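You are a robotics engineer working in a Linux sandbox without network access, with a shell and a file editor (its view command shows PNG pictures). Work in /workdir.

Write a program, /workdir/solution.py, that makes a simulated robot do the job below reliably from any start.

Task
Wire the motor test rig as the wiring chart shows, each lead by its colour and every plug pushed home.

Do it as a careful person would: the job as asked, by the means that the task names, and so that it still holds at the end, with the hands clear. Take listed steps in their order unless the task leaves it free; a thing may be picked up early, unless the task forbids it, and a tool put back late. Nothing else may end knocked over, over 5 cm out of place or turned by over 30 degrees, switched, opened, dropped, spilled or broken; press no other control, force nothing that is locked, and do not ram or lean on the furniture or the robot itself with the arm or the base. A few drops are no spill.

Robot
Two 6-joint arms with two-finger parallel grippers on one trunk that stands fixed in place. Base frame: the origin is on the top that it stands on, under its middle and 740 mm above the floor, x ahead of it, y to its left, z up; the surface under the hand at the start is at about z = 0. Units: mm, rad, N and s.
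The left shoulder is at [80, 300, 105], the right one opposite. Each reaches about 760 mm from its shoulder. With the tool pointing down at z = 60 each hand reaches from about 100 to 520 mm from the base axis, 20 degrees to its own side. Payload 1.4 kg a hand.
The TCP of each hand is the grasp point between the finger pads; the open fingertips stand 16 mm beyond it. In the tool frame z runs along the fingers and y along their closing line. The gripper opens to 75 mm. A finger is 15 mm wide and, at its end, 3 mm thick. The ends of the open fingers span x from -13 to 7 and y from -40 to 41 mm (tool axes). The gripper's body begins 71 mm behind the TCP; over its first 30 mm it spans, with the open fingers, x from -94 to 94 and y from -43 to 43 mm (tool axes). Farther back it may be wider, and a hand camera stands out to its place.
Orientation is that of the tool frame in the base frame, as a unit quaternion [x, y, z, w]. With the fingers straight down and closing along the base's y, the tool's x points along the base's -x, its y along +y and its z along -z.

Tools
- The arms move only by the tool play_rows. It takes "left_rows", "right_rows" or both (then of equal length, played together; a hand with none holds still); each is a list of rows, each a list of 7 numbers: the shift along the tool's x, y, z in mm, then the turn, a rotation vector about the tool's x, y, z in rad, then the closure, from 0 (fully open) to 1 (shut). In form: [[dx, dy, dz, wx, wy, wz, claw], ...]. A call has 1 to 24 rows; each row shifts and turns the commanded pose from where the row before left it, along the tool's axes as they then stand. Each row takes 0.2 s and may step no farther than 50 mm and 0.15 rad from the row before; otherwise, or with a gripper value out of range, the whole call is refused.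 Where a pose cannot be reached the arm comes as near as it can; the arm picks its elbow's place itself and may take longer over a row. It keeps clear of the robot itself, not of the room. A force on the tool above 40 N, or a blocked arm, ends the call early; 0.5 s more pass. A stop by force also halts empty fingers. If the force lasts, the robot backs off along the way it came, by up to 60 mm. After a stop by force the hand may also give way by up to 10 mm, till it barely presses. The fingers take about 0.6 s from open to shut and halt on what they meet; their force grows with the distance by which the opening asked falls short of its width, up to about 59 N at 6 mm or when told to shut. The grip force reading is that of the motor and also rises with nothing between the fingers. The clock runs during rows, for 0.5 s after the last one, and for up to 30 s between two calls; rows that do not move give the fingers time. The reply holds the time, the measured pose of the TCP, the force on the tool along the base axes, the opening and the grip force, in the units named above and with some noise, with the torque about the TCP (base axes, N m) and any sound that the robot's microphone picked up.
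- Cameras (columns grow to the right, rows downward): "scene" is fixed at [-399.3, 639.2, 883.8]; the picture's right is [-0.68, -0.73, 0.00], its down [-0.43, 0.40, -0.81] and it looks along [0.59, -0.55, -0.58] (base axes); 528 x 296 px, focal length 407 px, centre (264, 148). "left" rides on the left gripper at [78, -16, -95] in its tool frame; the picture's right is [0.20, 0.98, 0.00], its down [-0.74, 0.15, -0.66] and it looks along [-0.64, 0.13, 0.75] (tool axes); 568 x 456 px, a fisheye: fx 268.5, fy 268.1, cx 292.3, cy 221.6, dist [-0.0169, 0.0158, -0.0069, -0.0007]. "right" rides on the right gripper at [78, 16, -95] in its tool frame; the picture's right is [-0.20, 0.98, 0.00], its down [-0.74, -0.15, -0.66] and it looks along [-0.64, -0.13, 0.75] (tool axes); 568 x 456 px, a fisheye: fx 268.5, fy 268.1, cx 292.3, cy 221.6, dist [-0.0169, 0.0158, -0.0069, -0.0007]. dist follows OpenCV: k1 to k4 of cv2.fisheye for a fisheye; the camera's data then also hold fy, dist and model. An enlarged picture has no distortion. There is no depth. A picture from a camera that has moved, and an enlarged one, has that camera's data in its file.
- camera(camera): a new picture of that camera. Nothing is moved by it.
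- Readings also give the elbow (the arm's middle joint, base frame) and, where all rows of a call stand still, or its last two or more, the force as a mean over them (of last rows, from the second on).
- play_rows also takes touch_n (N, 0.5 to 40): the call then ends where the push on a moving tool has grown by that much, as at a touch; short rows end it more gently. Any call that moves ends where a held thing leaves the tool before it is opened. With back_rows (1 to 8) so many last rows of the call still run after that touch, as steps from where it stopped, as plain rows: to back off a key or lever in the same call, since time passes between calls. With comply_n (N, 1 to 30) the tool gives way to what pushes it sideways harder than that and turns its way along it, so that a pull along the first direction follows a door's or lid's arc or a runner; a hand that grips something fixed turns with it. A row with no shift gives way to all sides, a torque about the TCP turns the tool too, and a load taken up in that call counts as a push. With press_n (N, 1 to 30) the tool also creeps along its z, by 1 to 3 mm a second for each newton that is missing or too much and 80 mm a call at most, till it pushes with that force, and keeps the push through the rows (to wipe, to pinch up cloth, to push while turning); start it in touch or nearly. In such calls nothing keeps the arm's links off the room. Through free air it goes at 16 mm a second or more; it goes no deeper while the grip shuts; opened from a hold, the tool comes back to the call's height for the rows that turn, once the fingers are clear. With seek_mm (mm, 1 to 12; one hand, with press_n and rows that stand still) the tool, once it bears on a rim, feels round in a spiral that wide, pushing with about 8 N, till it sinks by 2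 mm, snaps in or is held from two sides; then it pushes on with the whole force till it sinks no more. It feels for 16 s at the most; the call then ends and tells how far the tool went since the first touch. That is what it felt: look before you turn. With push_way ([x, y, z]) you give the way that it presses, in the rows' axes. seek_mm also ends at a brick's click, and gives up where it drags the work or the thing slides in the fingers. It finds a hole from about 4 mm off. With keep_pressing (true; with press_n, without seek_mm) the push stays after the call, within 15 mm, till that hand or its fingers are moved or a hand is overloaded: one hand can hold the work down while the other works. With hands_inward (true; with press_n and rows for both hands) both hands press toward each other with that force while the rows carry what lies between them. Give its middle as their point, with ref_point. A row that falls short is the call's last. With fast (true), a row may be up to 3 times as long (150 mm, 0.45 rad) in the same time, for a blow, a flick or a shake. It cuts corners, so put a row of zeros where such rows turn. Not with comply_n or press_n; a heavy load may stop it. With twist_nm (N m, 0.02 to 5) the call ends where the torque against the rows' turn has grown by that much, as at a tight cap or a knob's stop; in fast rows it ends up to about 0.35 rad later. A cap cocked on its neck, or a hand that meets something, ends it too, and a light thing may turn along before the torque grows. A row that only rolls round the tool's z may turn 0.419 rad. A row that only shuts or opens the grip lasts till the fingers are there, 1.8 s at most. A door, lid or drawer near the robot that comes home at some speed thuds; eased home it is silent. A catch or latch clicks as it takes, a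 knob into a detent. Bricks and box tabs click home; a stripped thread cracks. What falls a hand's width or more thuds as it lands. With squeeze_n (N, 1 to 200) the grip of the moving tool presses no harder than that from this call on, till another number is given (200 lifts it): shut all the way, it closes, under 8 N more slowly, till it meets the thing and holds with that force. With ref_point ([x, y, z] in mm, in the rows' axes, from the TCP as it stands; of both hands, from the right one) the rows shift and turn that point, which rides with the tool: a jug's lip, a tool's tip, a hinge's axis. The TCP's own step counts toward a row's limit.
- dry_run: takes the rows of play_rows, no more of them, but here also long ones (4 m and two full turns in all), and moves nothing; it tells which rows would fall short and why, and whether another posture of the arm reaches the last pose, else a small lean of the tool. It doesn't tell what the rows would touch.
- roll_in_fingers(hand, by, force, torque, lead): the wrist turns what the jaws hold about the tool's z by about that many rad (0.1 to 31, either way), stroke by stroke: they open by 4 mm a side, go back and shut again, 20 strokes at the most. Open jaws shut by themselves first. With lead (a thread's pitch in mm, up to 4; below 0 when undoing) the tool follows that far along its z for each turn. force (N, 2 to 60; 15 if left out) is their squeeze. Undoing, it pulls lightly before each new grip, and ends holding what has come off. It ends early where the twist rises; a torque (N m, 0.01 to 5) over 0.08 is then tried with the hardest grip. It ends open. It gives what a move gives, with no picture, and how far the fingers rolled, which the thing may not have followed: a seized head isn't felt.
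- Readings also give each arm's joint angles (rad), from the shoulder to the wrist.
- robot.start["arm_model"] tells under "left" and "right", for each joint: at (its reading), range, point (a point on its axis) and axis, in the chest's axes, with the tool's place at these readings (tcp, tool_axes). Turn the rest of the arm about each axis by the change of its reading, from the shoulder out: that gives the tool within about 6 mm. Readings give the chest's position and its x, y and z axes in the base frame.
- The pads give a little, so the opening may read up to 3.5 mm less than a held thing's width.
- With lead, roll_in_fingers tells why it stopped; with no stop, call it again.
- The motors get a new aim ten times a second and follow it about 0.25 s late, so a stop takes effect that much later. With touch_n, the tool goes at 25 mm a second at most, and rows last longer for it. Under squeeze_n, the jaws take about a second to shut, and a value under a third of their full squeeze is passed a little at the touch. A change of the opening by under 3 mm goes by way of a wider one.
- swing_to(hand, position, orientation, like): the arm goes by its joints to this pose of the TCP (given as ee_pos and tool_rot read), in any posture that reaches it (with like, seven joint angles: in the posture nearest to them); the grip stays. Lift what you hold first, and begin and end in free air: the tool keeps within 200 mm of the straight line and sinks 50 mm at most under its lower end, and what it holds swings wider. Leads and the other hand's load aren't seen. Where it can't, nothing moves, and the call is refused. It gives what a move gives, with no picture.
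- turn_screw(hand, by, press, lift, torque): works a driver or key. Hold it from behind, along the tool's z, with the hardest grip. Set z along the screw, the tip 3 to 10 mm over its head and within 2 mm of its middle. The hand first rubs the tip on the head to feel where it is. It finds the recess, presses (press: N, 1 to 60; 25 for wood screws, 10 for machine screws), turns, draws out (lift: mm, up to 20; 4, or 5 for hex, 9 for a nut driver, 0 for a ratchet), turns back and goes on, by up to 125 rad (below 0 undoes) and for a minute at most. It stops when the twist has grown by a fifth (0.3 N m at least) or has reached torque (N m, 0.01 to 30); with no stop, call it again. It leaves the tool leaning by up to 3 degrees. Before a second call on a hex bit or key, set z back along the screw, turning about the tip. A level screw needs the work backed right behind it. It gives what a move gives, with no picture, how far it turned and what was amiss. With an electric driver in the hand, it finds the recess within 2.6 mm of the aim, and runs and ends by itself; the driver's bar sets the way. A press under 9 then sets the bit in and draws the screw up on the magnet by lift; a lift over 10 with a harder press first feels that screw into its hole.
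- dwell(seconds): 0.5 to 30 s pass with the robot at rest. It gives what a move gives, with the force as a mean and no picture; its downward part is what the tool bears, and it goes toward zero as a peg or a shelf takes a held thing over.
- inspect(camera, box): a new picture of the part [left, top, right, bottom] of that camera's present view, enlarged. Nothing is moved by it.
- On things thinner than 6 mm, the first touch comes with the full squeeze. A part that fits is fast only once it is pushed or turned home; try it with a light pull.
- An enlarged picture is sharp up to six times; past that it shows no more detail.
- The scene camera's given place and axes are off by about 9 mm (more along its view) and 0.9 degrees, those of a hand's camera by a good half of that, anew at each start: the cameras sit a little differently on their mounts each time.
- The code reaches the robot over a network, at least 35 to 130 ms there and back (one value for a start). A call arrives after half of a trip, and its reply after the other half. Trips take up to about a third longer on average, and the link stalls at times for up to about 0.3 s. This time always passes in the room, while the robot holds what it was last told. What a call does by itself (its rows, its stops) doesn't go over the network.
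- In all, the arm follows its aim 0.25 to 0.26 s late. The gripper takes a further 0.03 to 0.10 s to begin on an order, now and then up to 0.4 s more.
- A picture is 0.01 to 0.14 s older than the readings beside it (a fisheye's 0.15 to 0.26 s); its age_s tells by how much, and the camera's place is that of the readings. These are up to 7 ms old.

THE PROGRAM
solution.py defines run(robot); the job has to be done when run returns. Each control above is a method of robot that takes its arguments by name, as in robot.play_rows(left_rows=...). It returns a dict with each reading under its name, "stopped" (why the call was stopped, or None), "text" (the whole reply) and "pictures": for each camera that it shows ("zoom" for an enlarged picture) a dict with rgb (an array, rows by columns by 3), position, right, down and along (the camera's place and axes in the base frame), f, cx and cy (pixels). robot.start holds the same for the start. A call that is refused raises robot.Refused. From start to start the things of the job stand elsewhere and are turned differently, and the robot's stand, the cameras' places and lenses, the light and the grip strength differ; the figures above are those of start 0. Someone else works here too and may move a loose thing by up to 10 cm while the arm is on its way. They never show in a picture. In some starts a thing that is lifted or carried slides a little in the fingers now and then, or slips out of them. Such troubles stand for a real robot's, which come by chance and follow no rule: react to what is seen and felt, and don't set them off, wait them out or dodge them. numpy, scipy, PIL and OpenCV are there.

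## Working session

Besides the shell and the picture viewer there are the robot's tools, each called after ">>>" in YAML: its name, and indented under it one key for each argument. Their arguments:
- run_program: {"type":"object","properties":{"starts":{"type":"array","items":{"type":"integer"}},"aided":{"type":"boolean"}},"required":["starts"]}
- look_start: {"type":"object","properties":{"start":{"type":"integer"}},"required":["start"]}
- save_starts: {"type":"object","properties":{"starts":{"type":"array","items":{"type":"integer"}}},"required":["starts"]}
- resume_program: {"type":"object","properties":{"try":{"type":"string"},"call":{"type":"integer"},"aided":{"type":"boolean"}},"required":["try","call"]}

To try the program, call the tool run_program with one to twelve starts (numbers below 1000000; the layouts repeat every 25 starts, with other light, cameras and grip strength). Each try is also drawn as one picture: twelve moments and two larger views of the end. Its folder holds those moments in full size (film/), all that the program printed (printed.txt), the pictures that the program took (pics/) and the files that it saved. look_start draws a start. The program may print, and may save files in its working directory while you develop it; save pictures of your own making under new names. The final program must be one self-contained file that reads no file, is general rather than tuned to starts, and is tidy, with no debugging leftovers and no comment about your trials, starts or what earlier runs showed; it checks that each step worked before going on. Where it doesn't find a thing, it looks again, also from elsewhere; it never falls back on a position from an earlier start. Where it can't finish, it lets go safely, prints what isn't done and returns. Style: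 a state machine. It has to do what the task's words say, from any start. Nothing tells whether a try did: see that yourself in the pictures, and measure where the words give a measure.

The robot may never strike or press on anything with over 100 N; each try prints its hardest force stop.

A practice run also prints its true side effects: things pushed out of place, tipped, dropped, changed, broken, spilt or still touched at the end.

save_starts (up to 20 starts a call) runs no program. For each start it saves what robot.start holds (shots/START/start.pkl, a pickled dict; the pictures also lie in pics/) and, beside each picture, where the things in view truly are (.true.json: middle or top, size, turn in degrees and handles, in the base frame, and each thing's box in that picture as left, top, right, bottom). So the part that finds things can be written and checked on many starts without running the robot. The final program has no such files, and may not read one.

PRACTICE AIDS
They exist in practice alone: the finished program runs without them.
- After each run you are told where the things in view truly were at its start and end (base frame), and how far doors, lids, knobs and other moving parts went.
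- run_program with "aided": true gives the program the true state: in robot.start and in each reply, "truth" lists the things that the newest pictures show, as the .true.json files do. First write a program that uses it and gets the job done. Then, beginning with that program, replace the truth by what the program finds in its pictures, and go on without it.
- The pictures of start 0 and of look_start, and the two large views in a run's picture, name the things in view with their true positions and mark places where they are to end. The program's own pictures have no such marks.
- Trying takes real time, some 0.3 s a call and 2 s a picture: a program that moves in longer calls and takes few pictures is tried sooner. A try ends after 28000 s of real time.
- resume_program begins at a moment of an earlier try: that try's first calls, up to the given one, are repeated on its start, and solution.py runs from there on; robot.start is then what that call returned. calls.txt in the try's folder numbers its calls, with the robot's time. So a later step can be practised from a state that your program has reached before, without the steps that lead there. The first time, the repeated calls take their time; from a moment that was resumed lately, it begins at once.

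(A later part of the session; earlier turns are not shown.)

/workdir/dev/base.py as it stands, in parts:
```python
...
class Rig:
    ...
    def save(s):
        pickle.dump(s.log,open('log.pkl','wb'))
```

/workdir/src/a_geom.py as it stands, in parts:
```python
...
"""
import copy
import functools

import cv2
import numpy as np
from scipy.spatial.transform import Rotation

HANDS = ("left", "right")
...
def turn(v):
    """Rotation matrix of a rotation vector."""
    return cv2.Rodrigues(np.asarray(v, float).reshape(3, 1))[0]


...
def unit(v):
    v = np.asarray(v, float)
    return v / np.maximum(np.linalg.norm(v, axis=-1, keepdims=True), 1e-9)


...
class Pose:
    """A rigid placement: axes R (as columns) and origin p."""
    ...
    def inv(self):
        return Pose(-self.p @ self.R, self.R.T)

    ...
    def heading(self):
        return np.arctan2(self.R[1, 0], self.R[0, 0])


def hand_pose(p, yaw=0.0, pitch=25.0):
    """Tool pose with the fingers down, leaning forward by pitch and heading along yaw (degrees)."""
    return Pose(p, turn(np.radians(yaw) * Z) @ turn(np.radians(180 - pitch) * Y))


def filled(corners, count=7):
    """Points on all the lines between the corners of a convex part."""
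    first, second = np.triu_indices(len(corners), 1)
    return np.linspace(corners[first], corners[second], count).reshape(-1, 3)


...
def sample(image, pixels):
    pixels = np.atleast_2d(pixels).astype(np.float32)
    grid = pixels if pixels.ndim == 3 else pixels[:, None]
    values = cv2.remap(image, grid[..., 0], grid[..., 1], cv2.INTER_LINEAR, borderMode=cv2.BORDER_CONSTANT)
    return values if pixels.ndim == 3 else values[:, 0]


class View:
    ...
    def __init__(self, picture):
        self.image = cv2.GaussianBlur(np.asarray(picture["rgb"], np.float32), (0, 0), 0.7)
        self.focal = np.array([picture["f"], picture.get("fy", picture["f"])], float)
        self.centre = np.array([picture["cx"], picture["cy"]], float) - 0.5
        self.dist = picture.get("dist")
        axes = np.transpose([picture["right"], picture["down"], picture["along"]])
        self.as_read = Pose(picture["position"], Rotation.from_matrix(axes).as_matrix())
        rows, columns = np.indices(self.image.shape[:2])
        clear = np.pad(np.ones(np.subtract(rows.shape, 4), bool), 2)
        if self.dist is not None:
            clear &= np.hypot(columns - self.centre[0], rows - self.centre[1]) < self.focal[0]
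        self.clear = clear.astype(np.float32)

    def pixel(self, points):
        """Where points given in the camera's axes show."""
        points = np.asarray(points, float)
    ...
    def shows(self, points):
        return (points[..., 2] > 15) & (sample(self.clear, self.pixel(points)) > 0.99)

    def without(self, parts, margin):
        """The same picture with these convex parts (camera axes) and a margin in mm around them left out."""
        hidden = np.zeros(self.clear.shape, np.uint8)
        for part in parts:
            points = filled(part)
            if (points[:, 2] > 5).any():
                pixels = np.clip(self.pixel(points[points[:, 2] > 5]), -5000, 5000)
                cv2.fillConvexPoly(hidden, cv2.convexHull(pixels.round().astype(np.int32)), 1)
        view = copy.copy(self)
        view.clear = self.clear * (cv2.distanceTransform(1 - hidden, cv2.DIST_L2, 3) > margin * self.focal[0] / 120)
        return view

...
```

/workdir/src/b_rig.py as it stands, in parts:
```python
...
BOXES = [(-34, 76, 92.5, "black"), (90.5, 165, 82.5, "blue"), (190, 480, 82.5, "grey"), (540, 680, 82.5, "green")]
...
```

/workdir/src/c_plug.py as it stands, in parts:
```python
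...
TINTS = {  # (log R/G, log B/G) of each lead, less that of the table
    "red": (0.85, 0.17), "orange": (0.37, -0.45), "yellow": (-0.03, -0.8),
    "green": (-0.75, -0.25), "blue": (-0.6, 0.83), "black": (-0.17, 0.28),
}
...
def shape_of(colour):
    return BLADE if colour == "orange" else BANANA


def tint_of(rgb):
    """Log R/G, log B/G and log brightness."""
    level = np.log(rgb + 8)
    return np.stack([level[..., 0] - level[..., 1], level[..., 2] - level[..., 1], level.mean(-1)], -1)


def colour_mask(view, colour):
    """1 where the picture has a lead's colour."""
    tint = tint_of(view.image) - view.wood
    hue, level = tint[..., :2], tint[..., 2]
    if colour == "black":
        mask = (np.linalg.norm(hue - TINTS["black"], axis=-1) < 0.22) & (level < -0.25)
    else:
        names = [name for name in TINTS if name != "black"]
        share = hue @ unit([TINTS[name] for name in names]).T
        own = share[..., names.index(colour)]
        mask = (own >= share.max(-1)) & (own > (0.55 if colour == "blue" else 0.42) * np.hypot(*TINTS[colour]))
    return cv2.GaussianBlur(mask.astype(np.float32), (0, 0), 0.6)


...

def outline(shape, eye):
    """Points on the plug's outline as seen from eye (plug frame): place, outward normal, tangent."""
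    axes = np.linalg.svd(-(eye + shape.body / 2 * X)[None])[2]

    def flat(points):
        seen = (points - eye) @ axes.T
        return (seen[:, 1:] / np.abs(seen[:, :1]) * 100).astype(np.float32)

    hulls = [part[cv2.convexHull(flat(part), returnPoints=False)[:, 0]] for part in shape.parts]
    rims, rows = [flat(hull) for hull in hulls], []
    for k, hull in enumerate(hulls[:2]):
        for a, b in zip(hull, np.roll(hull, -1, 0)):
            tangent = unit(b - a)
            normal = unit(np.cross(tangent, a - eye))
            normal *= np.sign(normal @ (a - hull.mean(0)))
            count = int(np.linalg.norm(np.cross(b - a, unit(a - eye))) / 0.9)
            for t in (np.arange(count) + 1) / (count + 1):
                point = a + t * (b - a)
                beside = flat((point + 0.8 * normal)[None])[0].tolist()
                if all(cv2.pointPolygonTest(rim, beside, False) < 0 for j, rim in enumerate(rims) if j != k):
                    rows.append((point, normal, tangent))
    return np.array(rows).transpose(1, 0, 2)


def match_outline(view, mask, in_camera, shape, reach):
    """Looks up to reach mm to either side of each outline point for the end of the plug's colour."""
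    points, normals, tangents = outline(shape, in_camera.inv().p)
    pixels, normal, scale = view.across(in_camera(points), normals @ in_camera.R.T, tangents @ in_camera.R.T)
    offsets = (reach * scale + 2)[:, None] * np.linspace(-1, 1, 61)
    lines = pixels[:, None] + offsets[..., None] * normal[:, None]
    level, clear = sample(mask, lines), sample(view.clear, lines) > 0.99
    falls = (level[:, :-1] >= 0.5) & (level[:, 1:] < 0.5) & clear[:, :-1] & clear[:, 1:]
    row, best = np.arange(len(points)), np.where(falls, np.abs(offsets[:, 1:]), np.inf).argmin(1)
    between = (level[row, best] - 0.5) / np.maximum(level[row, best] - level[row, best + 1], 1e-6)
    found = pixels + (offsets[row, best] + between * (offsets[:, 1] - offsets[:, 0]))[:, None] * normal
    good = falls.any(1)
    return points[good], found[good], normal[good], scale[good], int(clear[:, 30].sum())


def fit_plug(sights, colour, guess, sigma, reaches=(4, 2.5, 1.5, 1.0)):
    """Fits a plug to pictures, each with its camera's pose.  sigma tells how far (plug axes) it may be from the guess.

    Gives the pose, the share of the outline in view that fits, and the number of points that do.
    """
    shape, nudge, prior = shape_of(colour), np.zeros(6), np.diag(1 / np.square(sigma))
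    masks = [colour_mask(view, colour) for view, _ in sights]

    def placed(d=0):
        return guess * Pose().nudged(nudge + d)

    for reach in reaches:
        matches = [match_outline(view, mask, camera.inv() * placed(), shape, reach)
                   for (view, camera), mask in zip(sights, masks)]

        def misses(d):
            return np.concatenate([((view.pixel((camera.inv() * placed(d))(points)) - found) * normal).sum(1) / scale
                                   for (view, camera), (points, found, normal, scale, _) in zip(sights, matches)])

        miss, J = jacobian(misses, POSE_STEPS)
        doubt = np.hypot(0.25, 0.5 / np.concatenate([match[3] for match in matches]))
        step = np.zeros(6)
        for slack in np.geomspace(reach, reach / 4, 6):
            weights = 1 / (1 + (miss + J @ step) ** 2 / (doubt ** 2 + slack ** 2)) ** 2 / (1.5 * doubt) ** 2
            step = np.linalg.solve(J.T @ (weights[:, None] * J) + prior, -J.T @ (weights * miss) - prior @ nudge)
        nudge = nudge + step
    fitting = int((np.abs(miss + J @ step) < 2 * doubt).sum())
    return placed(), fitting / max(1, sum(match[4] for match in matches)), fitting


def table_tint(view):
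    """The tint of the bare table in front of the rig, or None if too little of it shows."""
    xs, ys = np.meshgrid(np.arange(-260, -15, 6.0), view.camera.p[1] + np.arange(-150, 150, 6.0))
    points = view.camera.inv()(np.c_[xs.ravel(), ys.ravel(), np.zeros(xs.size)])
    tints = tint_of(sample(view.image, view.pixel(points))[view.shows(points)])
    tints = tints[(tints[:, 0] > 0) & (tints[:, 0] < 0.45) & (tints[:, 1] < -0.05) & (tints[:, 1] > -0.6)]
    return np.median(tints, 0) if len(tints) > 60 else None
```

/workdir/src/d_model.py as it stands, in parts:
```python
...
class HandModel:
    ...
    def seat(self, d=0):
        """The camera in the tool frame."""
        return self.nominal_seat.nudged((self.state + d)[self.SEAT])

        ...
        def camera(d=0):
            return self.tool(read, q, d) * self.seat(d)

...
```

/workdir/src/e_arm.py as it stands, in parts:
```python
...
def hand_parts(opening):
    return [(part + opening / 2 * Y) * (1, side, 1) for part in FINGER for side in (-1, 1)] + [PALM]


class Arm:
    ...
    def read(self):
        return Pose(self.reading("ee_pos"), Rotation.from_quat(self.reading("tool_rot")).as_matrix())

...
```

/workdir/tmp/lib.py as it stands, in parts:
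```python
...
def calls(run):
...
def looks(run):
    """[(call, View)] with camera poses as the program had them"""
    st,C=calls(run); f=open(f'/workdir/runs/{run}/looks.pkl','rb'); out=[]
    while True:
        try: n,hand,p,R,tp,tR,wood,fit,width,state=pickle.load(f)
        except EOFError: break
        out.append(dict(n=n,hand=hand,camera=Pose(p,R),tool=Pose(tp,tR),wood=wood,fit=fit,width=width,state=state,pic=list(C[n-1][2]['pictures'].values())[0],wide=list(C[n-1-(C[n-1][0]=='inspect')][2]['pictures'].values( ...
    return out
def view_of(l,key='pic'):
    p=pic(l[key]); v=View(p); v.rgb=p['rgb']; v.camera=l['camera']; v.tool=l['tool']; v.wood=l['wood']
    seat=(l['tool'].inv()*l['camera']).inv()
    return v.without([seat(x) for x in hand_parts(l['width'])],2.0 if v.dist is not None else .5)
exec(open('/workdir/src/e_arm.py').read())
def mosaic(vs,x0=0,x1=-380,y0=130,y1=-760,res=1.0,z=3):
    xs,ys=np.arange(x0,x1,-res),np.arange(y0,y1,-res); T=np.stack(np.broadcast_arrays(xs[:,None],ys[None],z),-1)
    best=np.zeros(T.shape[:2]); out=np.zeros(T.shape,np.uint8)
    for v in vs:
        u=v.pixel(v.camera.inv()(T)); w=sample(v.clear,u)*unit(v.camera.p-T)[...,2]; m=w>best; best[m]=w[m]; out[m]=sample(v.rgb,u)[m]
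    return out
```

View /workdir/tmp/a.png

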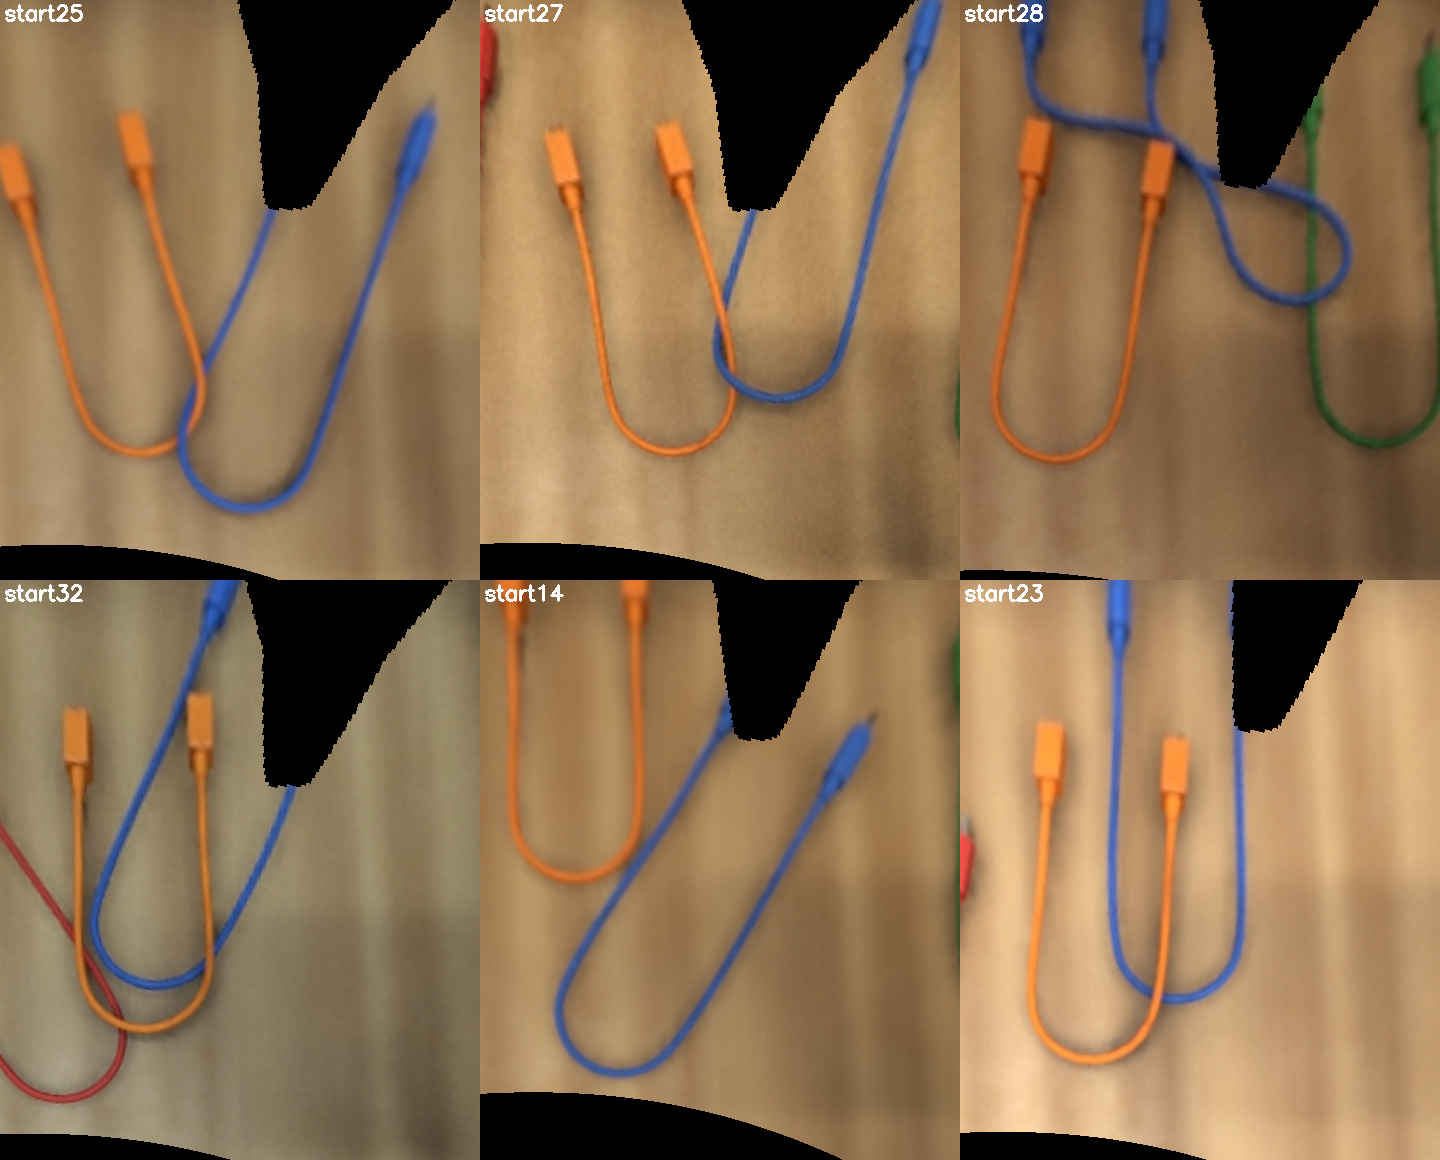

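```bash
cd /workdir; cat > tmp/m.py <<'EOF'
exec(open('/workdir/tmp/lib.py').read())
for i in (12,13,14,20,23):
    L=[l for l in looks(f'013_start{i}') if l['width']<30]; st,C=calls(f'013_start{i}')
    goals=[(-100,-150,140),(-225,-50,150),(-225,-250,150),(-100,-510,140),(-225,-410,150),(-225,-610,150),(-100,-320,140),(-225,-320,150)]
    print(i,[(l['hand'][0],np.round(C[l['n']-2][2][l['hand']+'_ee_pos'])[:2].tolist(),np.round(l['tool'].p-g).tolist()) for l,g in zip(L,goals) if g[0]<-200])
st,C=calls('013_start12')
print(C[2][2]['text'][:1500]); print([k for k in C[2][2]]); print(len(C[1][2].get('truth',[])), [ (t['name'],t['centre']) for t in C[1][2].get('truth',[])][:60])
st,C=calls('011_start0')
for i,(n,kw,r) in enumerate(C):
    if n=='play_rows' and not isinstance(r,str):
        t=[l for l in r['text'].splitlines() if not l.startswith(('t:','left_','right_','chest','heard'))]
        if t and i<700: print(i,t[0][:200])
EOF
python3 tmp/m.py | cut -c1-1500 | head -60
```

```text
12 [('l', [208.0, 68.0], [-2.0, 2.0, -0.0]), ('l', [203.0, -136.0], [-1.0, 0.0, -2.0]), ('r', [223.0, -268.0], [3.0, -1.0, 0.0]), ('r', [219.0, -462.0], [-2.0, -1.0, -0.0]), ('r', [223.0, -179.0], [2.0, 1.0, -2.0])]
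13 [('l', [221.0, 242.0], [2.0, 0.0, -1.0]), ('l', [217.0, 43.0], [-1.0, -1.0, -2.0]), ('r', [222.0, -108.0], [1.0, 3.0, 0.0]), ('r', [219.0, -319.0], [1.0, -2.0, 2.0]), ('r', [220.0, -19.0], [0.0, 0.0, -1.0])]
14 [('l', [223.0, 151.0], [1.0, -1.0, -0.0]), ('l', [227.0, -46.0], [0.0, -2.0, 2.0]), ('r', [219.0, -212.0], [1.0, 2.0, 0.0]), ('r', [218.0, -417.0], [1.0, -0.0, 1.0]), ('r', [218.0, -124.0], [1.0, -1.0, -0.0])]
20 [('l', [223.0, 100.0], [-1.0, -1.0, -1.0]), ('l', [222.0, -79.0], [-3.0, 19.0, -1.0]), ('r', [220.0, -264.0], [0.0, 1.0, 0.0]), ('r', [214.0, -478.0], [-2.0, -1.0, 0.0]), ('r', [217.0, -168.0], [-0.0, 0.0, 0.0])]
23 [('l', [222.0, 249.0], [1.0, -1.0, -2.0]), ('l', [225.0, 56.0], [-2.0, 1.0, -2.0]), ('r', [214.0, -106.0], [-1.0, 1.0, -1.0]), ('r', [218.0, -316.0], [-2.0, -1.0, -1.0]), ('r', [212.0, -16.0], [-2.0, 0.0, -3.0])]
t: 4.2
left_ee_pos: [349.5, 149.5, 99.9]
left_tool_rot: [0.168, 0.961, -0.037, 0.214]
left_contact_force: [-3.6, 2.2, -2.7]
left_ft_torque: [0.0, -0.03, 0.01]
left_gripper_width: 75.1
left_gripper_force: 0.0
left_joint angles: [0.494, -0.019, 0.0, 1.96, 0.768, 1.635, 0.134]
left_elbow: [73.1, 292.9, 369.0]
right_ee_pos: [397.5, -298.2, 131.0]
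right_tool_rot: [-0.004, 1.0, 0.002, -0.001]
right_contact_force: [-0.9, 0.6, 0.6]
right_ft_torque: [0.01, -0.02, 0.02]
right_gripper_width: 75.1
right_gripper_force: 0.0
right_joint angles: [0.003, 0.435, 0.0, 1.271, 1.438, 1.567, -0.003]
right_elbow: [190.9, -299.0, 345.0]
left joints allow a turn about the tool's z of: [2.269, -1.92]
chest position: [-0.1, 0.1, 105.1]
chest axes: [[1.0, 0.0, 0.0], [0.0, 1.0, 0.0], [0.0, 0.0, 1.0]]
['stopped', 'text', 't', 'left_ee_pos', 'left_tool_rot', 'left_contact_force', 'left_ft_torque', 'left_gripper_width', 'left_gripper_force', 'left_joint angles', 'left_elbow', 'right_ee_pos', 'right_tool_rot', 'right_contact_force', 'right_ft_torque', 'right_gripper_width', 'right_gripper_force', 'right_joint angles', 'right_elbow', "left joints allow a turn about the tool's z of", 'chest position', 'chest axes', 'truth', 'pictures']
16 [('red lead', [291.0, -46.0, 3.0]), ('red plug', [393.0, 10.0, 6.0]), ('red plug', [419.0, -44.0, 6.0]), ('black lead', [186.0, 183.0, 3.0]), ('black plug', [302.0, 139.0, 6.0]), ('black plug', [267.0, 89.0, 6.0]), ('orange lead', [300.0, -142.0, 3.0]), ('orange plug', [357.0, -71.0, 6.0]), ('orange plug', [389.0, -122.0, 6.0]), ('yellow lead', [294.0, -504.0, 3.0]), ('yellow plug', [406.0, -478.0, 6.0]), ('yellow plug', [403.0, -538.0, 6.0]), ('blue lead', [292.0, -218.0, 3.0]), ('blue plug', [407.0, -175.0, 6.0]), ('blue plug', [406.0, -235.0, 6.0]), ('green lead', [264.0, -311.0, 3.0])]
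0 left joints allow a turn about the tool's z of: [2.967, -1.396]
2 left joints allow a turn about the tool's z of: [1.92, -2.443]
4 left joints allow a turn about the tool's z of: [2.269, -1.92]
6 left joints allow a turn about the tool's z of: [2.094, -2.443]
7 right joints allow a turn about the tool's z of: [1.396, -2.967]
9 right joints allow a turn about the tool's z of: [2.443, -1.92]
11 right joints allow a turn about the tool's z of: [1.92, -2.269]
13 right joints allow a turn about the tool's z of: [2.443, -2.094]
14 right joints allow a turn about the tool's z of: [2.443, -1.92]
16 right joints allow a turn about the tool's z of: [1.92, -2.443]
18 right joints allow a turn about the tool's z of: [1.396, -2.793]
20 right joints allow a turn about the tool's z of: [1.396, -2.793]
21 right joints allow a turn about the tool's z of: [2.443, -2.094]
22 left joints allow a turn about the tool's z of: [2.967, -1.222]
24 left joints allow a turn about the tool's z of: [2.618, -1.571]
26 left joints allow a turn about the tool's z of: [2.618, -1.571]
27 left joints allow a turn about the tool's z of: [2.094, -2.443]
28 right joints allow a turn about the tool's z of: [1.745, -2.443]
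30 right joints allow a turn about the tool's z of: [2.443, -1.745]
33 right joints allow a turn about the tool's z of: [2.443, -1.745]
36 right joints allow a turn about the tool's z of: [2.443, -1.745]
37 right joints allow a turn about the tool's z of: [2.443, -1.745]
38 right joints allow a turn about the tool's z of: [1.745, -2.443]
41 right joints allow a turn about the tool's z of: [1.745, -2.443]
43 right joints allow a turn about the tool's z of: [1.745, -2.443]
46 right joints allow a turn about the tool's z of: [1.745, -2.443]
49 right joints allow a turn about the tool's z of: [1.745, -2.443]
52 right joints allow a turn about the tool's z of: [1.745, -2.443]
55 right joints allow a turn about the tool's z of: [1.745, -2.443]
56 right joints allow a turn about the tool's z of: [1.745, -2.443]
57 right joints allow a turn about the tool's z of: [1.745, -2.443]
58 right joints allow a turn about the tool's z of: [1.745, -2.443]
59 right joints allow a turn about the tool's z of: [1.745, -2.443]Traceback (most recent call last):
  File "/workdir/tmp/m.py", line 12, in <module>
    if t and i<700: print(i,t[0][:200])
                    ~~~~~^^^^^^^^^^^^^^
BrokenPipeError: [Errno 32] Broken pipe
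```

View /workdir/runs/011_start3/film.png

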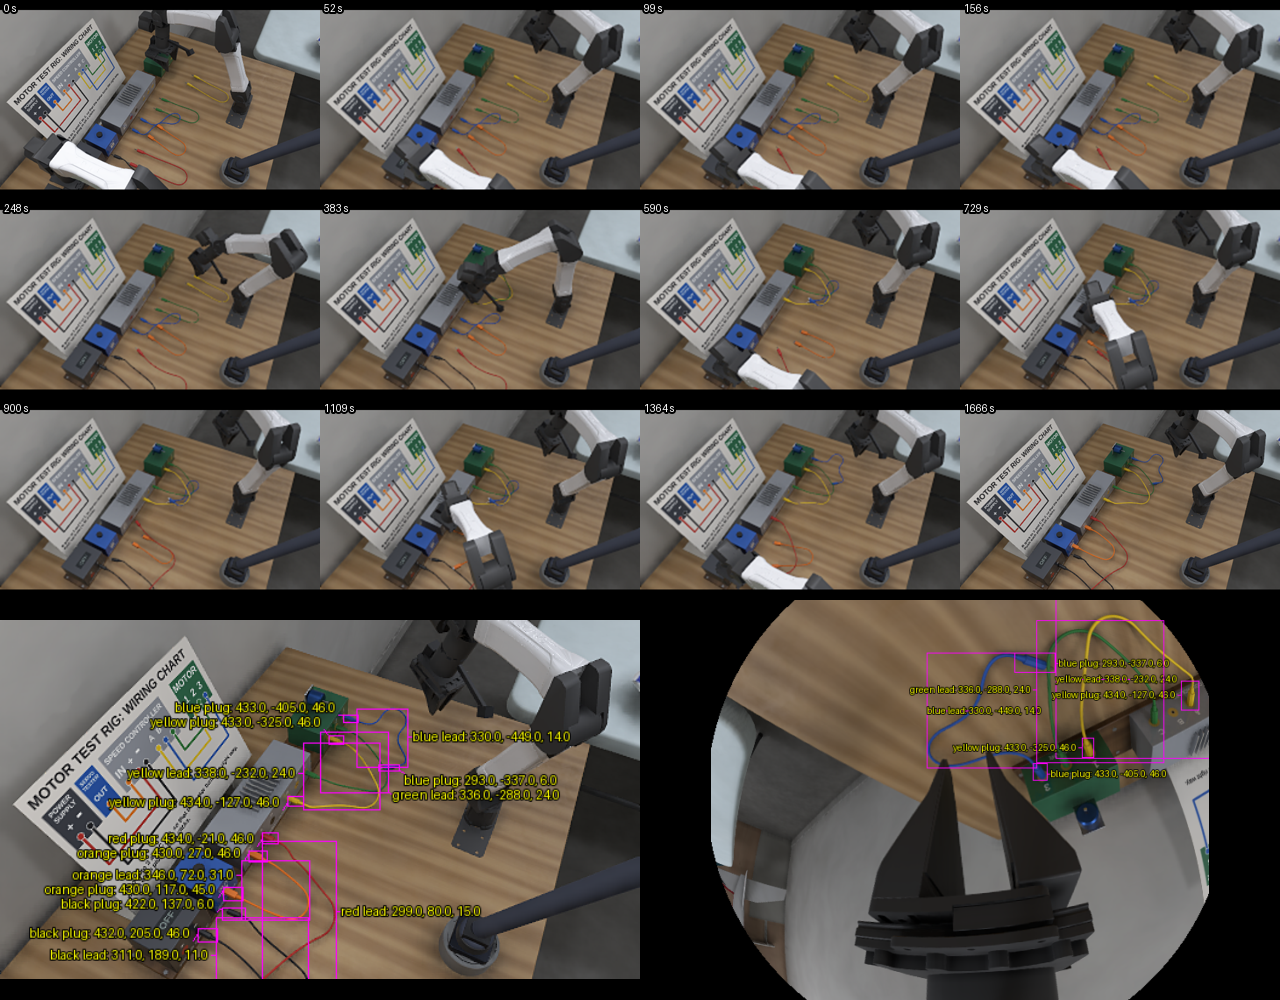

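```bash
cd /workdir; cp -r src tmp/src_v1; python3 - <<'EOF'
import re
a=open('src/a_geom.py').read()
a=a.replace('''import copy
import functools

import cv2
import numpy as np
from scipy.spatial.transform import Rotation
''','''import collections
import copy
import functools

import cv2
import numpy as np
from scipy.spatial import cKDTree
from scipy.spatial.transform import Rotation
''')
a=a.replace('''        return np.arctan2(self.R[1, 0], self.R[0, 0])
''','''        return np.arctan2(self.R[1, 0], self.R[0, 0])

    @property
    def slope(self):
        return np.arcsin(np.clip(self.R[2, 0], -1, 1))


def pointing(p, direction):
    """A pose with its x along direction and its y level."""
    along = unit(direction)
    across = unit(np.cross(Z, along))
    return Pose(p, np.transpose([along, across, np.cross(along, across)]))
''')
a=a.replace('''        self.clear = clear.astype(np.float32)
''','''        self.clear = clear.astype(np.float32)
        self.camera = None  # its pose in the rig frame
        self.masks = None  # for each lead, 1 where its colour shows
''')
a=a.replace('''    def without(self, parts, margin):''','''    def at(self, image, points):
        """The values of an image of this picture's size at points of the rig frame; 0 outside it."""
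        pixels = np.rint(self.pixel(self.camera.inv()(points))).astype(int) + 1
        padded = np.pad(image, 1)
        return padded[pixels[..., 1].clip(0, len(padded) - 1), pixels[..., 0].clip(0, padded.shape[1] - 1)]

    def without(self, parts, margin):''')
open('src/a_geom.py','w').write(a)

c=open('src/c_plug.py').read()
i=c.index('def colour_mask'); j=c.index('def outline')
c=c[:i]+'''def table_tint(view):
    """The tint of the bare table in front of the rig, or None if too little of it shows."""
    xs, ys = np.meshgrid(np.arange(-260, -15, 6.0), view.camera.p[1] + np.arange(-150, 150, 6.0))
    points = view.camera.inv()(np.c_[xs.ravel(), ys.ravel(), np.zeros(xs.size)])
    tints = tint_of(sample(view.image, view.pixel(points))[view.shows(points)])
    tints = tints[(tints[:, 0] > 0) & (tints[:, 0] < 0.45) & (tints[:, 1] < -0.05) & (tints[:, 1] > -0.6)]
    return np.median(tints, 0) if len(tints) > 60 else None


def colour_masks(view, table):
    """For each lead, a picture that is 1 where its colour shows."""
    tint = tint_of(view.image) - table
    hue, level = tint[..., :2], tint[..., 2]
    names = [name for name in TINTS if name != "black"]
    share = hue @ unit([TINTS[name] for name in names]).T
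    masks = {name: (share.argmax(-1) == k) & (share[..., k] > (0.55 if name == "blue" else 0.42) * np.hypot(*TINTS[name]))
             for k, name in enumerate(names)}
    masks["black"] = (np.linalg.norm(hue - TINTS["black"], axis=-1) < 0.22) & (level < -0.25)
    speck = cv2.getStructuringElement(cv2.MORPH_CROSS, (3, 3))
    for name in ("orange", "black"):
        masks[name] = cv2.morphologyEx(masks[name].astype(np.uint8), cv2.MORPH_OPEN, speck)
    return {name: cv2.GaussianBlur(mask.astype(np.float32), (0, 0), 0.6) for name, mask in masks.items()}


def hidden_in(view, colour):
    """1 where the hand or another lead would hide something of this colour."""
    return np.max([mask for name, mask in view.masks.items() if name != colour] + [1 - view.clear], 0)


def lying(x, y, heading, shape):
    return Pose([x, y, shape.half], turn(heading * Z))


'''+c[j:c.index('def table_tint')].rstrip()+'\n'
c=c.replace('''def match_outline(view, mask, in_camera, shape, reach):''','''def match_outline(view, mask, hidden, in_camera, shape, reach):''')
c=c.replace('''sample(view.clear, lines) > 0.99''','''sample(1 - hidden, lines) > 0.8''')
c=c.replace('''    masks = [colour_mask(view, colour) for view, _ in sights]
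''','''    masks = [(view.masks[colour], hidden_in(view, colour)) for view, _ in sights]
''').replace('match_outline(view, mask, camera.inv()','match_outline(view, *mask, camera.inv()')
c+='''

def likeness(views, colour, middles, axes):
    """How much the pictures look like a plug whose body has each of these middles and axes, from 0 to 1."""
    shape = shape_of(colour)
    end, side = shape.body / 2, shape.half
    groups = [[(a, b) for a in np.linspace(3 - end, end - 3, 5) for b in (1.8 - side, 0, side - 1.8)],
              [(a, b) for a in np.linspace(3 - end, end - 3, 4) for b in (-side - 3, side + 3)],
              [(a, b) for a in (0, 3) for b in (-3.5, -1.5, 1.5, 3.5)],
              [(-end - a, 0) for a in (6, 9, 12, 15)],
              [(-end - a, b) for a in (12, 16) for b in (-5.5, 5.5)]]
    offsets, ends = np.concatenate(groups), np.cumsum([len(group) for group in groups])
    total, weight = 0, 0.1
    for view in views:
        sight = unit(middles - view.camera.p)
        sideways = np.cross(axes, sight)
        overhang = side * np.abs((sight * axes).sum(1)) / np.maximum(np.linalg.norm(sideways, axis=1), 0.3)
        along = np.tile(offsets[:, 0], (len(middles), 1))
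        along[:, ends[1]:ends[2]] += end + 2.5 + overhang[:, None]
        points = middles[:, None] + along[..., None] * axes[:, None] + offsets[:, 1, None] * unit(sideways)[:, None]
        shown = view.at(1 - hidden_in(view, colour), points)
        own = view.at(view.masks[colour] * view.clear, points)
        body, _, _, boot, _ = (part.mean(1) for part in np.split(np.minimum(1, own + 1 - shown), ends[:-1], axis=1))
        _, flank, front, _, waist = (part.mean(1) for part in np.split(own, ends[:-1], axis=1))
        seen = shown[:, :ends[0]].mean(1) ** 2 * ~backdrop(view, middles, colour)
        total, weight = total + seen * body * (1 - flank) * (1 - front) * (0.4 + 0.6 * boot) * (1 - 0.6 * waist), weight + seen
    return total / weight


def backdrop(view, points, colour):
    """Whether the rig, where it shows behind these points, has this colour itself."""
    eye = view.camera.p
    behind = eye + (points - eye) * (-eye[0] / np.maximum(points[:, :1] - eye[0], 1e-3))
    alike = np.full(len(points), colour == "black")
    for first, last, _, paint in BOXES:
        alike |= (paint == colour) & (first - 40 < -behind[:, 1]) & (-behind[:, 1] < last + 40)
    return alike & (behind[:, 2] > -3)


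def settle(views, colour, guess):
    """A plug's pose from pictures and the share of its outline that fits.  One that nearly lies flat is taken to."""
    shape, sights = shape_of(colour), [(view, view.camera) for view in views]
    plug, share, _ = fit_plug(sights, colour, guess, [3, 3, 3, 0.01, 0.15, 0.2], (3.5, 2, 1.2))
    if plug(-shape.body / 2 * X)[2] < shape.half + 2 and abs(plug.slope) < 0.14:
        plug, share, _ = fit_plug(sights, colour, lying(*plug.p[:2], plug.heading, shape), [2, 2, 0.1, 0.01, 0.01, 0.1], (2, 1.2))
    return plug, share


class Scene:
    """Where the leads are in space: the cells that no picture shows bare and two show in a lead's colour."""

    CELL, BARE = 2.5, 64
    AXES = np.array([turn(heading * Z) @ turn(-slope * Y) @ X for heading in np.arange(36) * np.pi / 18
                     for slope in np.radians([0, -14, 14, -30, 30, -50, 50])])

    def __init__(self, views, low, high):
        self.views, self.clouds = views, {}
        cells = np.mgrid[tuple(slice(a, b, self.CELL) for a, b in zip(low, high))].reshape(3, -1).T
        codes = np.zeros((0, len(cells)), np.uint8)
        for view in views:
            code = sum(cv2.dilate((view.masks[name] > 0.4).astype(np.uint8), np.ones((3, 3))) << k for k, name in enumerate(TINTS))
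            codes = np.vstack([codes, view.at((np.where(code, code, self.BARE) * view.clear).astype(np.uint8), cells)])
            cells, codes = cells[codes[-1] != self.BARE], codes[:, codes[-1] != self.BARE]
        for k, colour in enumerate(TINTS):
            votes = (codes >> k & 1).astype(bool)
            cloud, votes = cells[votes.sum(0) > 1], votes[:, votes.sum(0) > 1]
            self.clouds[colour] = cloud[sum(vote & ~backdrop(view, cloud, colour) for vote, view in zip(votes, views)) > 1]

    def plugs(self, colour):
        """Scores and poses of what looks like a plug of this colour, the best first."""
        shape, cloud, girth = shape_of(colour), self.clouds[colour], 0
        for view in self.views:
            inside = cv2.distanceTransform((view.masks[colour] > 0.5).astype(np.uint8), cv2.DIST_L2, 3)
            width = view.at(inside * view.clear, cloud) * np.linalg.norm(cloud - view.camera.p, axis=1) / view.focal[0]
            girth = np.maximum(girth, width * ~backdrop(view, cloud, colour))
        middles = cloud[(girth > 4.2) & (girth < 11)]
        if not len(middles):
            return []
        stout, middles = cKDTree(cloud[girth > 3.2]), middles[::len(middles) // 600 + 1]
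        middles, axes = np.repeat(middles, len(self.AXES), 0), np.tile(self.AXES, (len(middles), 1))
        for reach in (-8, 8):
            within = stout.query(middles + reach * axes, distance_upper_bound=2.3)[0] < np.inf
            middles, axes = middles[within], axes[within]
        scores, found = likeness(self.views, colour, middles, axes), []
        while len(found) < 4 and scores.max(initial=0) > 0.35:
            best = scores.argmax()
            plug, share = settle(self.views, colour, pointing(middles[best] + shape.body / 2 * axes[best], axes[best]))
            middle = plug(-shape.body / 2 * X)
            found.append((max(scores[best], likeness(self.views, colour, middle[None], plug.R.T[:1])[0]) * (0.5 + 0.5 * share), plug))
            scores[best] = 0
            scores[(np.abs(plug.inv()(middles) + shape.body / 2 * X) < (shape.body, shape.half + 3, 14)).all(1)] = 0
        return sorted(found, key=lambda hit: -hit[0])

    def trace(self, colour, plug, length):
        """Follows the cable from a plug for up to so many mm, in points 5 mm apart."""
        shape, cloud = shape_of(colour), self.clouds[colour]
        line, direction = [plug(-(shape.body + shape.boot) * X)], -plug.R[:, 0]
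        while 5 * len(line) < length:
            offsets = (cloud - line[-1]) * (1, 1, 0.7)
            distance = np.linalg.norm(offsets, axis=1)
            ahead = offsets @ direction / np.maximum(distance, 1e-6)
            for reach, cone in ((13, 0.6), (26, 0.75), (48, 0.8)):
                near = (distance > 5) & (distance < reach) & (ahead > cone)
                if near.sum() > 2:
                    break
            else:
                break
            pull = np.exp((ahead[near] - 1) / 0.15) @ unit(cloud[near] - line[-1])
            direction = unit(0.25 * direction + unit(pull))
            line.append(line[-1] + 5 * direction)
        return np.array(line)
'''
open('src/c_plug.py','w').write(c)

l=open('tmp/lib.py').read()
l=l.replace("    return v.without([seat(x) for x in hand_parts(l['width'])],2.0 if v.dist is not None else .5)","    v=v.without([seat(x) for x in hand_parts(l['width'])],2.0 if v.dist is not None else .5); w=l['wood']; v.masks=colour_masks(v,w if w is not None else table_tint(v)); return v")
l+='''
RGB=dict(red=(255,0,0),orange=(255,140,0),yellow=(255,255,0),green=(0,200,0),blue=(60,100,255),black=(0,0,0))
def draw_scene(sc,y0,plugs=(),lines=(),W=640,S=1.0,photo=True):
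    """top view: photo mosaic | cloud, brightness by height"""
    m=mosaic(sc.views,x0=0,x1=-350,y0=y0,y1=y0-W,res=1/S).copy(); im=np.full_like(m,150)
    P=lambda p:(int((y0-p[1])*S),int(-p[0]*S))
    pts=sorted(((p[2],c,p) for c,cl in sc.clouds.items() for p in cl),key=lambda t:t[0])
    for z,c,p in pts:
        k=min(1,max(0,(z-8)/70)); cv2.circle(im,P(p),max(1,int(S)),tuple(float(a*(1-k)+255*k) for a in RGB[c]),-1)
    for c,pl in plugs:
        for t in (m,im): cv2.line(t,P(pl(-26*X)),P(pl.p),(255,0,255),1); cv2.circle(t,P(pl.p),2,(255,255,255),-1)
    for ln in lines: cv2.polylines(im,[np.array([P(p) for p in ln],np.int32)],False,(255,255,255),1)
    return m,im
'''
open('tmp/lib.py','w').write(l)
EOF
cat > tmp/m.py <<'EOF'
exec(open('/workdir/tmp/lib.py').read())
ims=[]
for i in range(12,24):
  L=[l for l in looks(f'013_start{i}') if l['width']<30]
  for vs,yc,cols in ((L[:3],-150,('black','red','orange')),(L[3:6],-510,('blue','green','yellow'))):
    t0=time.time(); vs=[view_of(l) for l in vs]; t1=time.time(); sc=Scene(vs,(-345,yc-320,2),(-5,yc+320,90)); t2=time.time()
    H={c:sc.plugs(c) for c in cols}; t3=time.time()
    print(i,f'{t1-t0:.1f} {t2-t1:.1f} {t3-t2:.1f}',' | '.join(c[:3]+' '+' '.join(f'{s:.2f}'+(f'(z{p.p[2]:.0f},{np.degrees(p.slope):.0f})' if p.p[2]>6.5 else '') for s,p in h) for c,h in H.items()))
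    pl=[(c,p) for c,h in H.items() for s,p in h[:2]]
    if i in(12,13,19,20,22,23): ims.append(draw_scene(sc,yc+290,pl,[sc.trace(c,p,240) for c,p in pl],W=580)[1])
Image.fromarray(np.vstack([np.hstack(ims[k:k+3]) for k in range(0,12,3)])).save('tmp/a.png')
EOF
python3 tmp/m.py
```

```text
12 0.2 0.4 2.7 bla 0.82(z8,-1) 0.73(z14,12) 0.62(z13,18) 0.50 | red 0.93 0.89 0.78(z47,-47) 0.72(z67,-27) | ora 0.77(z8,0) 0.68 0.57(z18,30) 0.49(z23,35)
12 0.2 0.4 3.4 blu 0.92 0.92 0.91 0.82(z10,8) | gre 0.94 0.94 0.69(z30,54) 0.52(z32,51) | yel 0.71(z12,13) 0.69 0.63(z14,17) 0.54(z22,32)
13 0.2 0.4 3.0 bla 0.69 0.63(z18,22) 0.57 0.51(z21,29) | red 0.96 0.93 0.85(z53,4) 0.66(z67,-30) | ora 0.78 0.75 0.52(z19,37) 0.48(z22,48)
13 0.2 0.4 2.9 blu 0.95 0.95 | gre 0.94 0.93 | yel 0.73(z10,2) 0.68 0.46(z15,20) 0.34(z70,48)
14 0.2 0.5 2.5 bla 0.56 0.50 0.40(z31,53) | red 0.94 0.92 0.83(z53,3) 0.65(z63,47) | ora 0.66(z19,27) 0.53(z13,17) 0.49(z28,61) 0.46(z39,55)
14 0.2 0.3 3.1 blu 0.90 0.88 0.80(z13,16) 0.71(z15,25) | gre 0.95 0.93 0.50(z24,37) | yel 0.75(z9,3) 0.74(z8,1) 0.67
15 0.2 0.5 3.5 bla 0.65 0.63 0.46(z21,30) 0.27(z24,24) | red 0.94 0.91 0.83(z53,3) 0.62(z72,24) | ora 0.84(z10,12) 0.73(z22,26) 0.71 0.50(z37,37)
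15 0.3 0.6 4.5 blu 0.92 0.91 0.90 0.56(z19,34) | gre 0.96 0.95 0.27(z57,-20) | yel 0.75 0.66 0.50(z18,31) 0.31(z25,-16)
16 0.2 0.6 2.5 bla 0.72 0.62 0.37(z26,14) | red 0.95 0.92 0.83(z56,2) 0.70(z68,-25) | ora 0.86 0.80 0.56(z20,37) 0.49(z24,53)
16 0.2 0.4 2.9 blu 0.93 0.90 0.90 0.90 | gre 0.94 0.93 0.93 | yel 0.69 0.66
17 0.2 0.7 4.0 bla 0.66 0.66 0.53(z22,24) 0.50(z21,27) | red 0.94 0.91 0.78(z58,2) 0.70(z70,-24) | ora 0.78 0.69 0.56(z18,31) 0.46(z24,50)
17 0.2 0.4 3.7 blu 0.93 0.92 0.43(z32,61) 0.36(z27,45) | gre 0.94 0.94 0.23(z55,5) | yel 0.73(z13,16) 0.70 0.62(z30,53) 0.55(z61,49)
18 0.2 0.4 2.5 bla 0.59 0.56 | red 0.95 0.91 0.79(z52,-50) 0.73(z65,-8) | ora 0.84(z9,3) 0.67 0.49(z20,38) 0.42(z23,47)
18 0.2 0.4 4.0 blu 0.94 0.90 0.85(z11,13) 0.64(z14,30) | gre 0.93 0.93 0.91 0.29(z60,-13) | yel 0.82 0.82(z16,21) 0.81(z11,8) 0.74(z9,7)
19 0.2 0.4 2.7 bla 0.62 0.58 | red 0.93 0.91(z7,-0) 0.82(z54,3) 0.58(z54,-6) | ora 0.84 0.75 0.45(z21,43) 0.33(z30,50)
19 0.2 0.5 2.7 blu 0.94 0.91 | gre 0.96(z10,6) 0.95(z7,-1) 0.95(z9,4) 0.35(z45,51) | yel 0.77 0.77(z11,10) 0.68 0.63(z20,24)
20 0.2 0.6 3.2 bla 0.68 0.61 0.49(z18,21) 0.48(z21,33) | red 0.95 0.93 0.82(z52,5) 0.71(z58,-48) | ora 0.75 0.70(z19,27) 0.58 0.54(z26,62)
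20 0.2 0.4 3.0 blu 0.95 0.93 0.37(z31,57) | gre 0.90 0.88 0.52(z54,-9) 0.50(z21,30) | yel 0.74 0.67 0.67(z10,9) 0.27(z50,-13)
21 0.2 0.5 2.8 bla 0.62 0.56 0.47(z22,29) 0.31(z16,18) | red 0.95 0.94 0.87(z53,3) 0.78(z74,24) | ora 0.79 0.69 0.49(z22,50) 0.44(z26,37)
21 0.2 0.4 3.4 blu 0.94 0.93 0.92 | gre 0.94 0.94 0.94 | yel 0.77 0.71 0.60(z26,39) 0.42(z25,36)
22 0.2 0.6 4.0 bla 0.71 0.65 0.63(z11,8) 0.55(z21,28) | red 0.94 0.94 0.81(z52,4) 0.68(z59,-29) | ora 0.79 0.66 0.52(z18,29) 0.47(z17,29)
22 0.2 0.4 2.8 blu 0.93 0.92 | gre 0.95 0.94 0.94 0.94 | yel 0.70(z11,9) 0.70 0.65(z60,35) 0.44(z25,-11)
23 0.2 0.6 4.5 bla 0.67 0.63 0.50(z17,20) 0.31(z19,18) | red 0.94 0.93 0.79(z55,2) 0.67(z72,26) | ora 0.80 0.76 0.53(z54,-6) 0.51(z19,36)
23 0.2 0.5 4.2 blu 0.90 0.90 0.55(z11,21) 0.50(z15,34) | gre 0.92 0.90 0.45(z25,42) | yel 0.82 0.79(z7,-4) 0.62(z52,-38) 0.50(z22,32)
```

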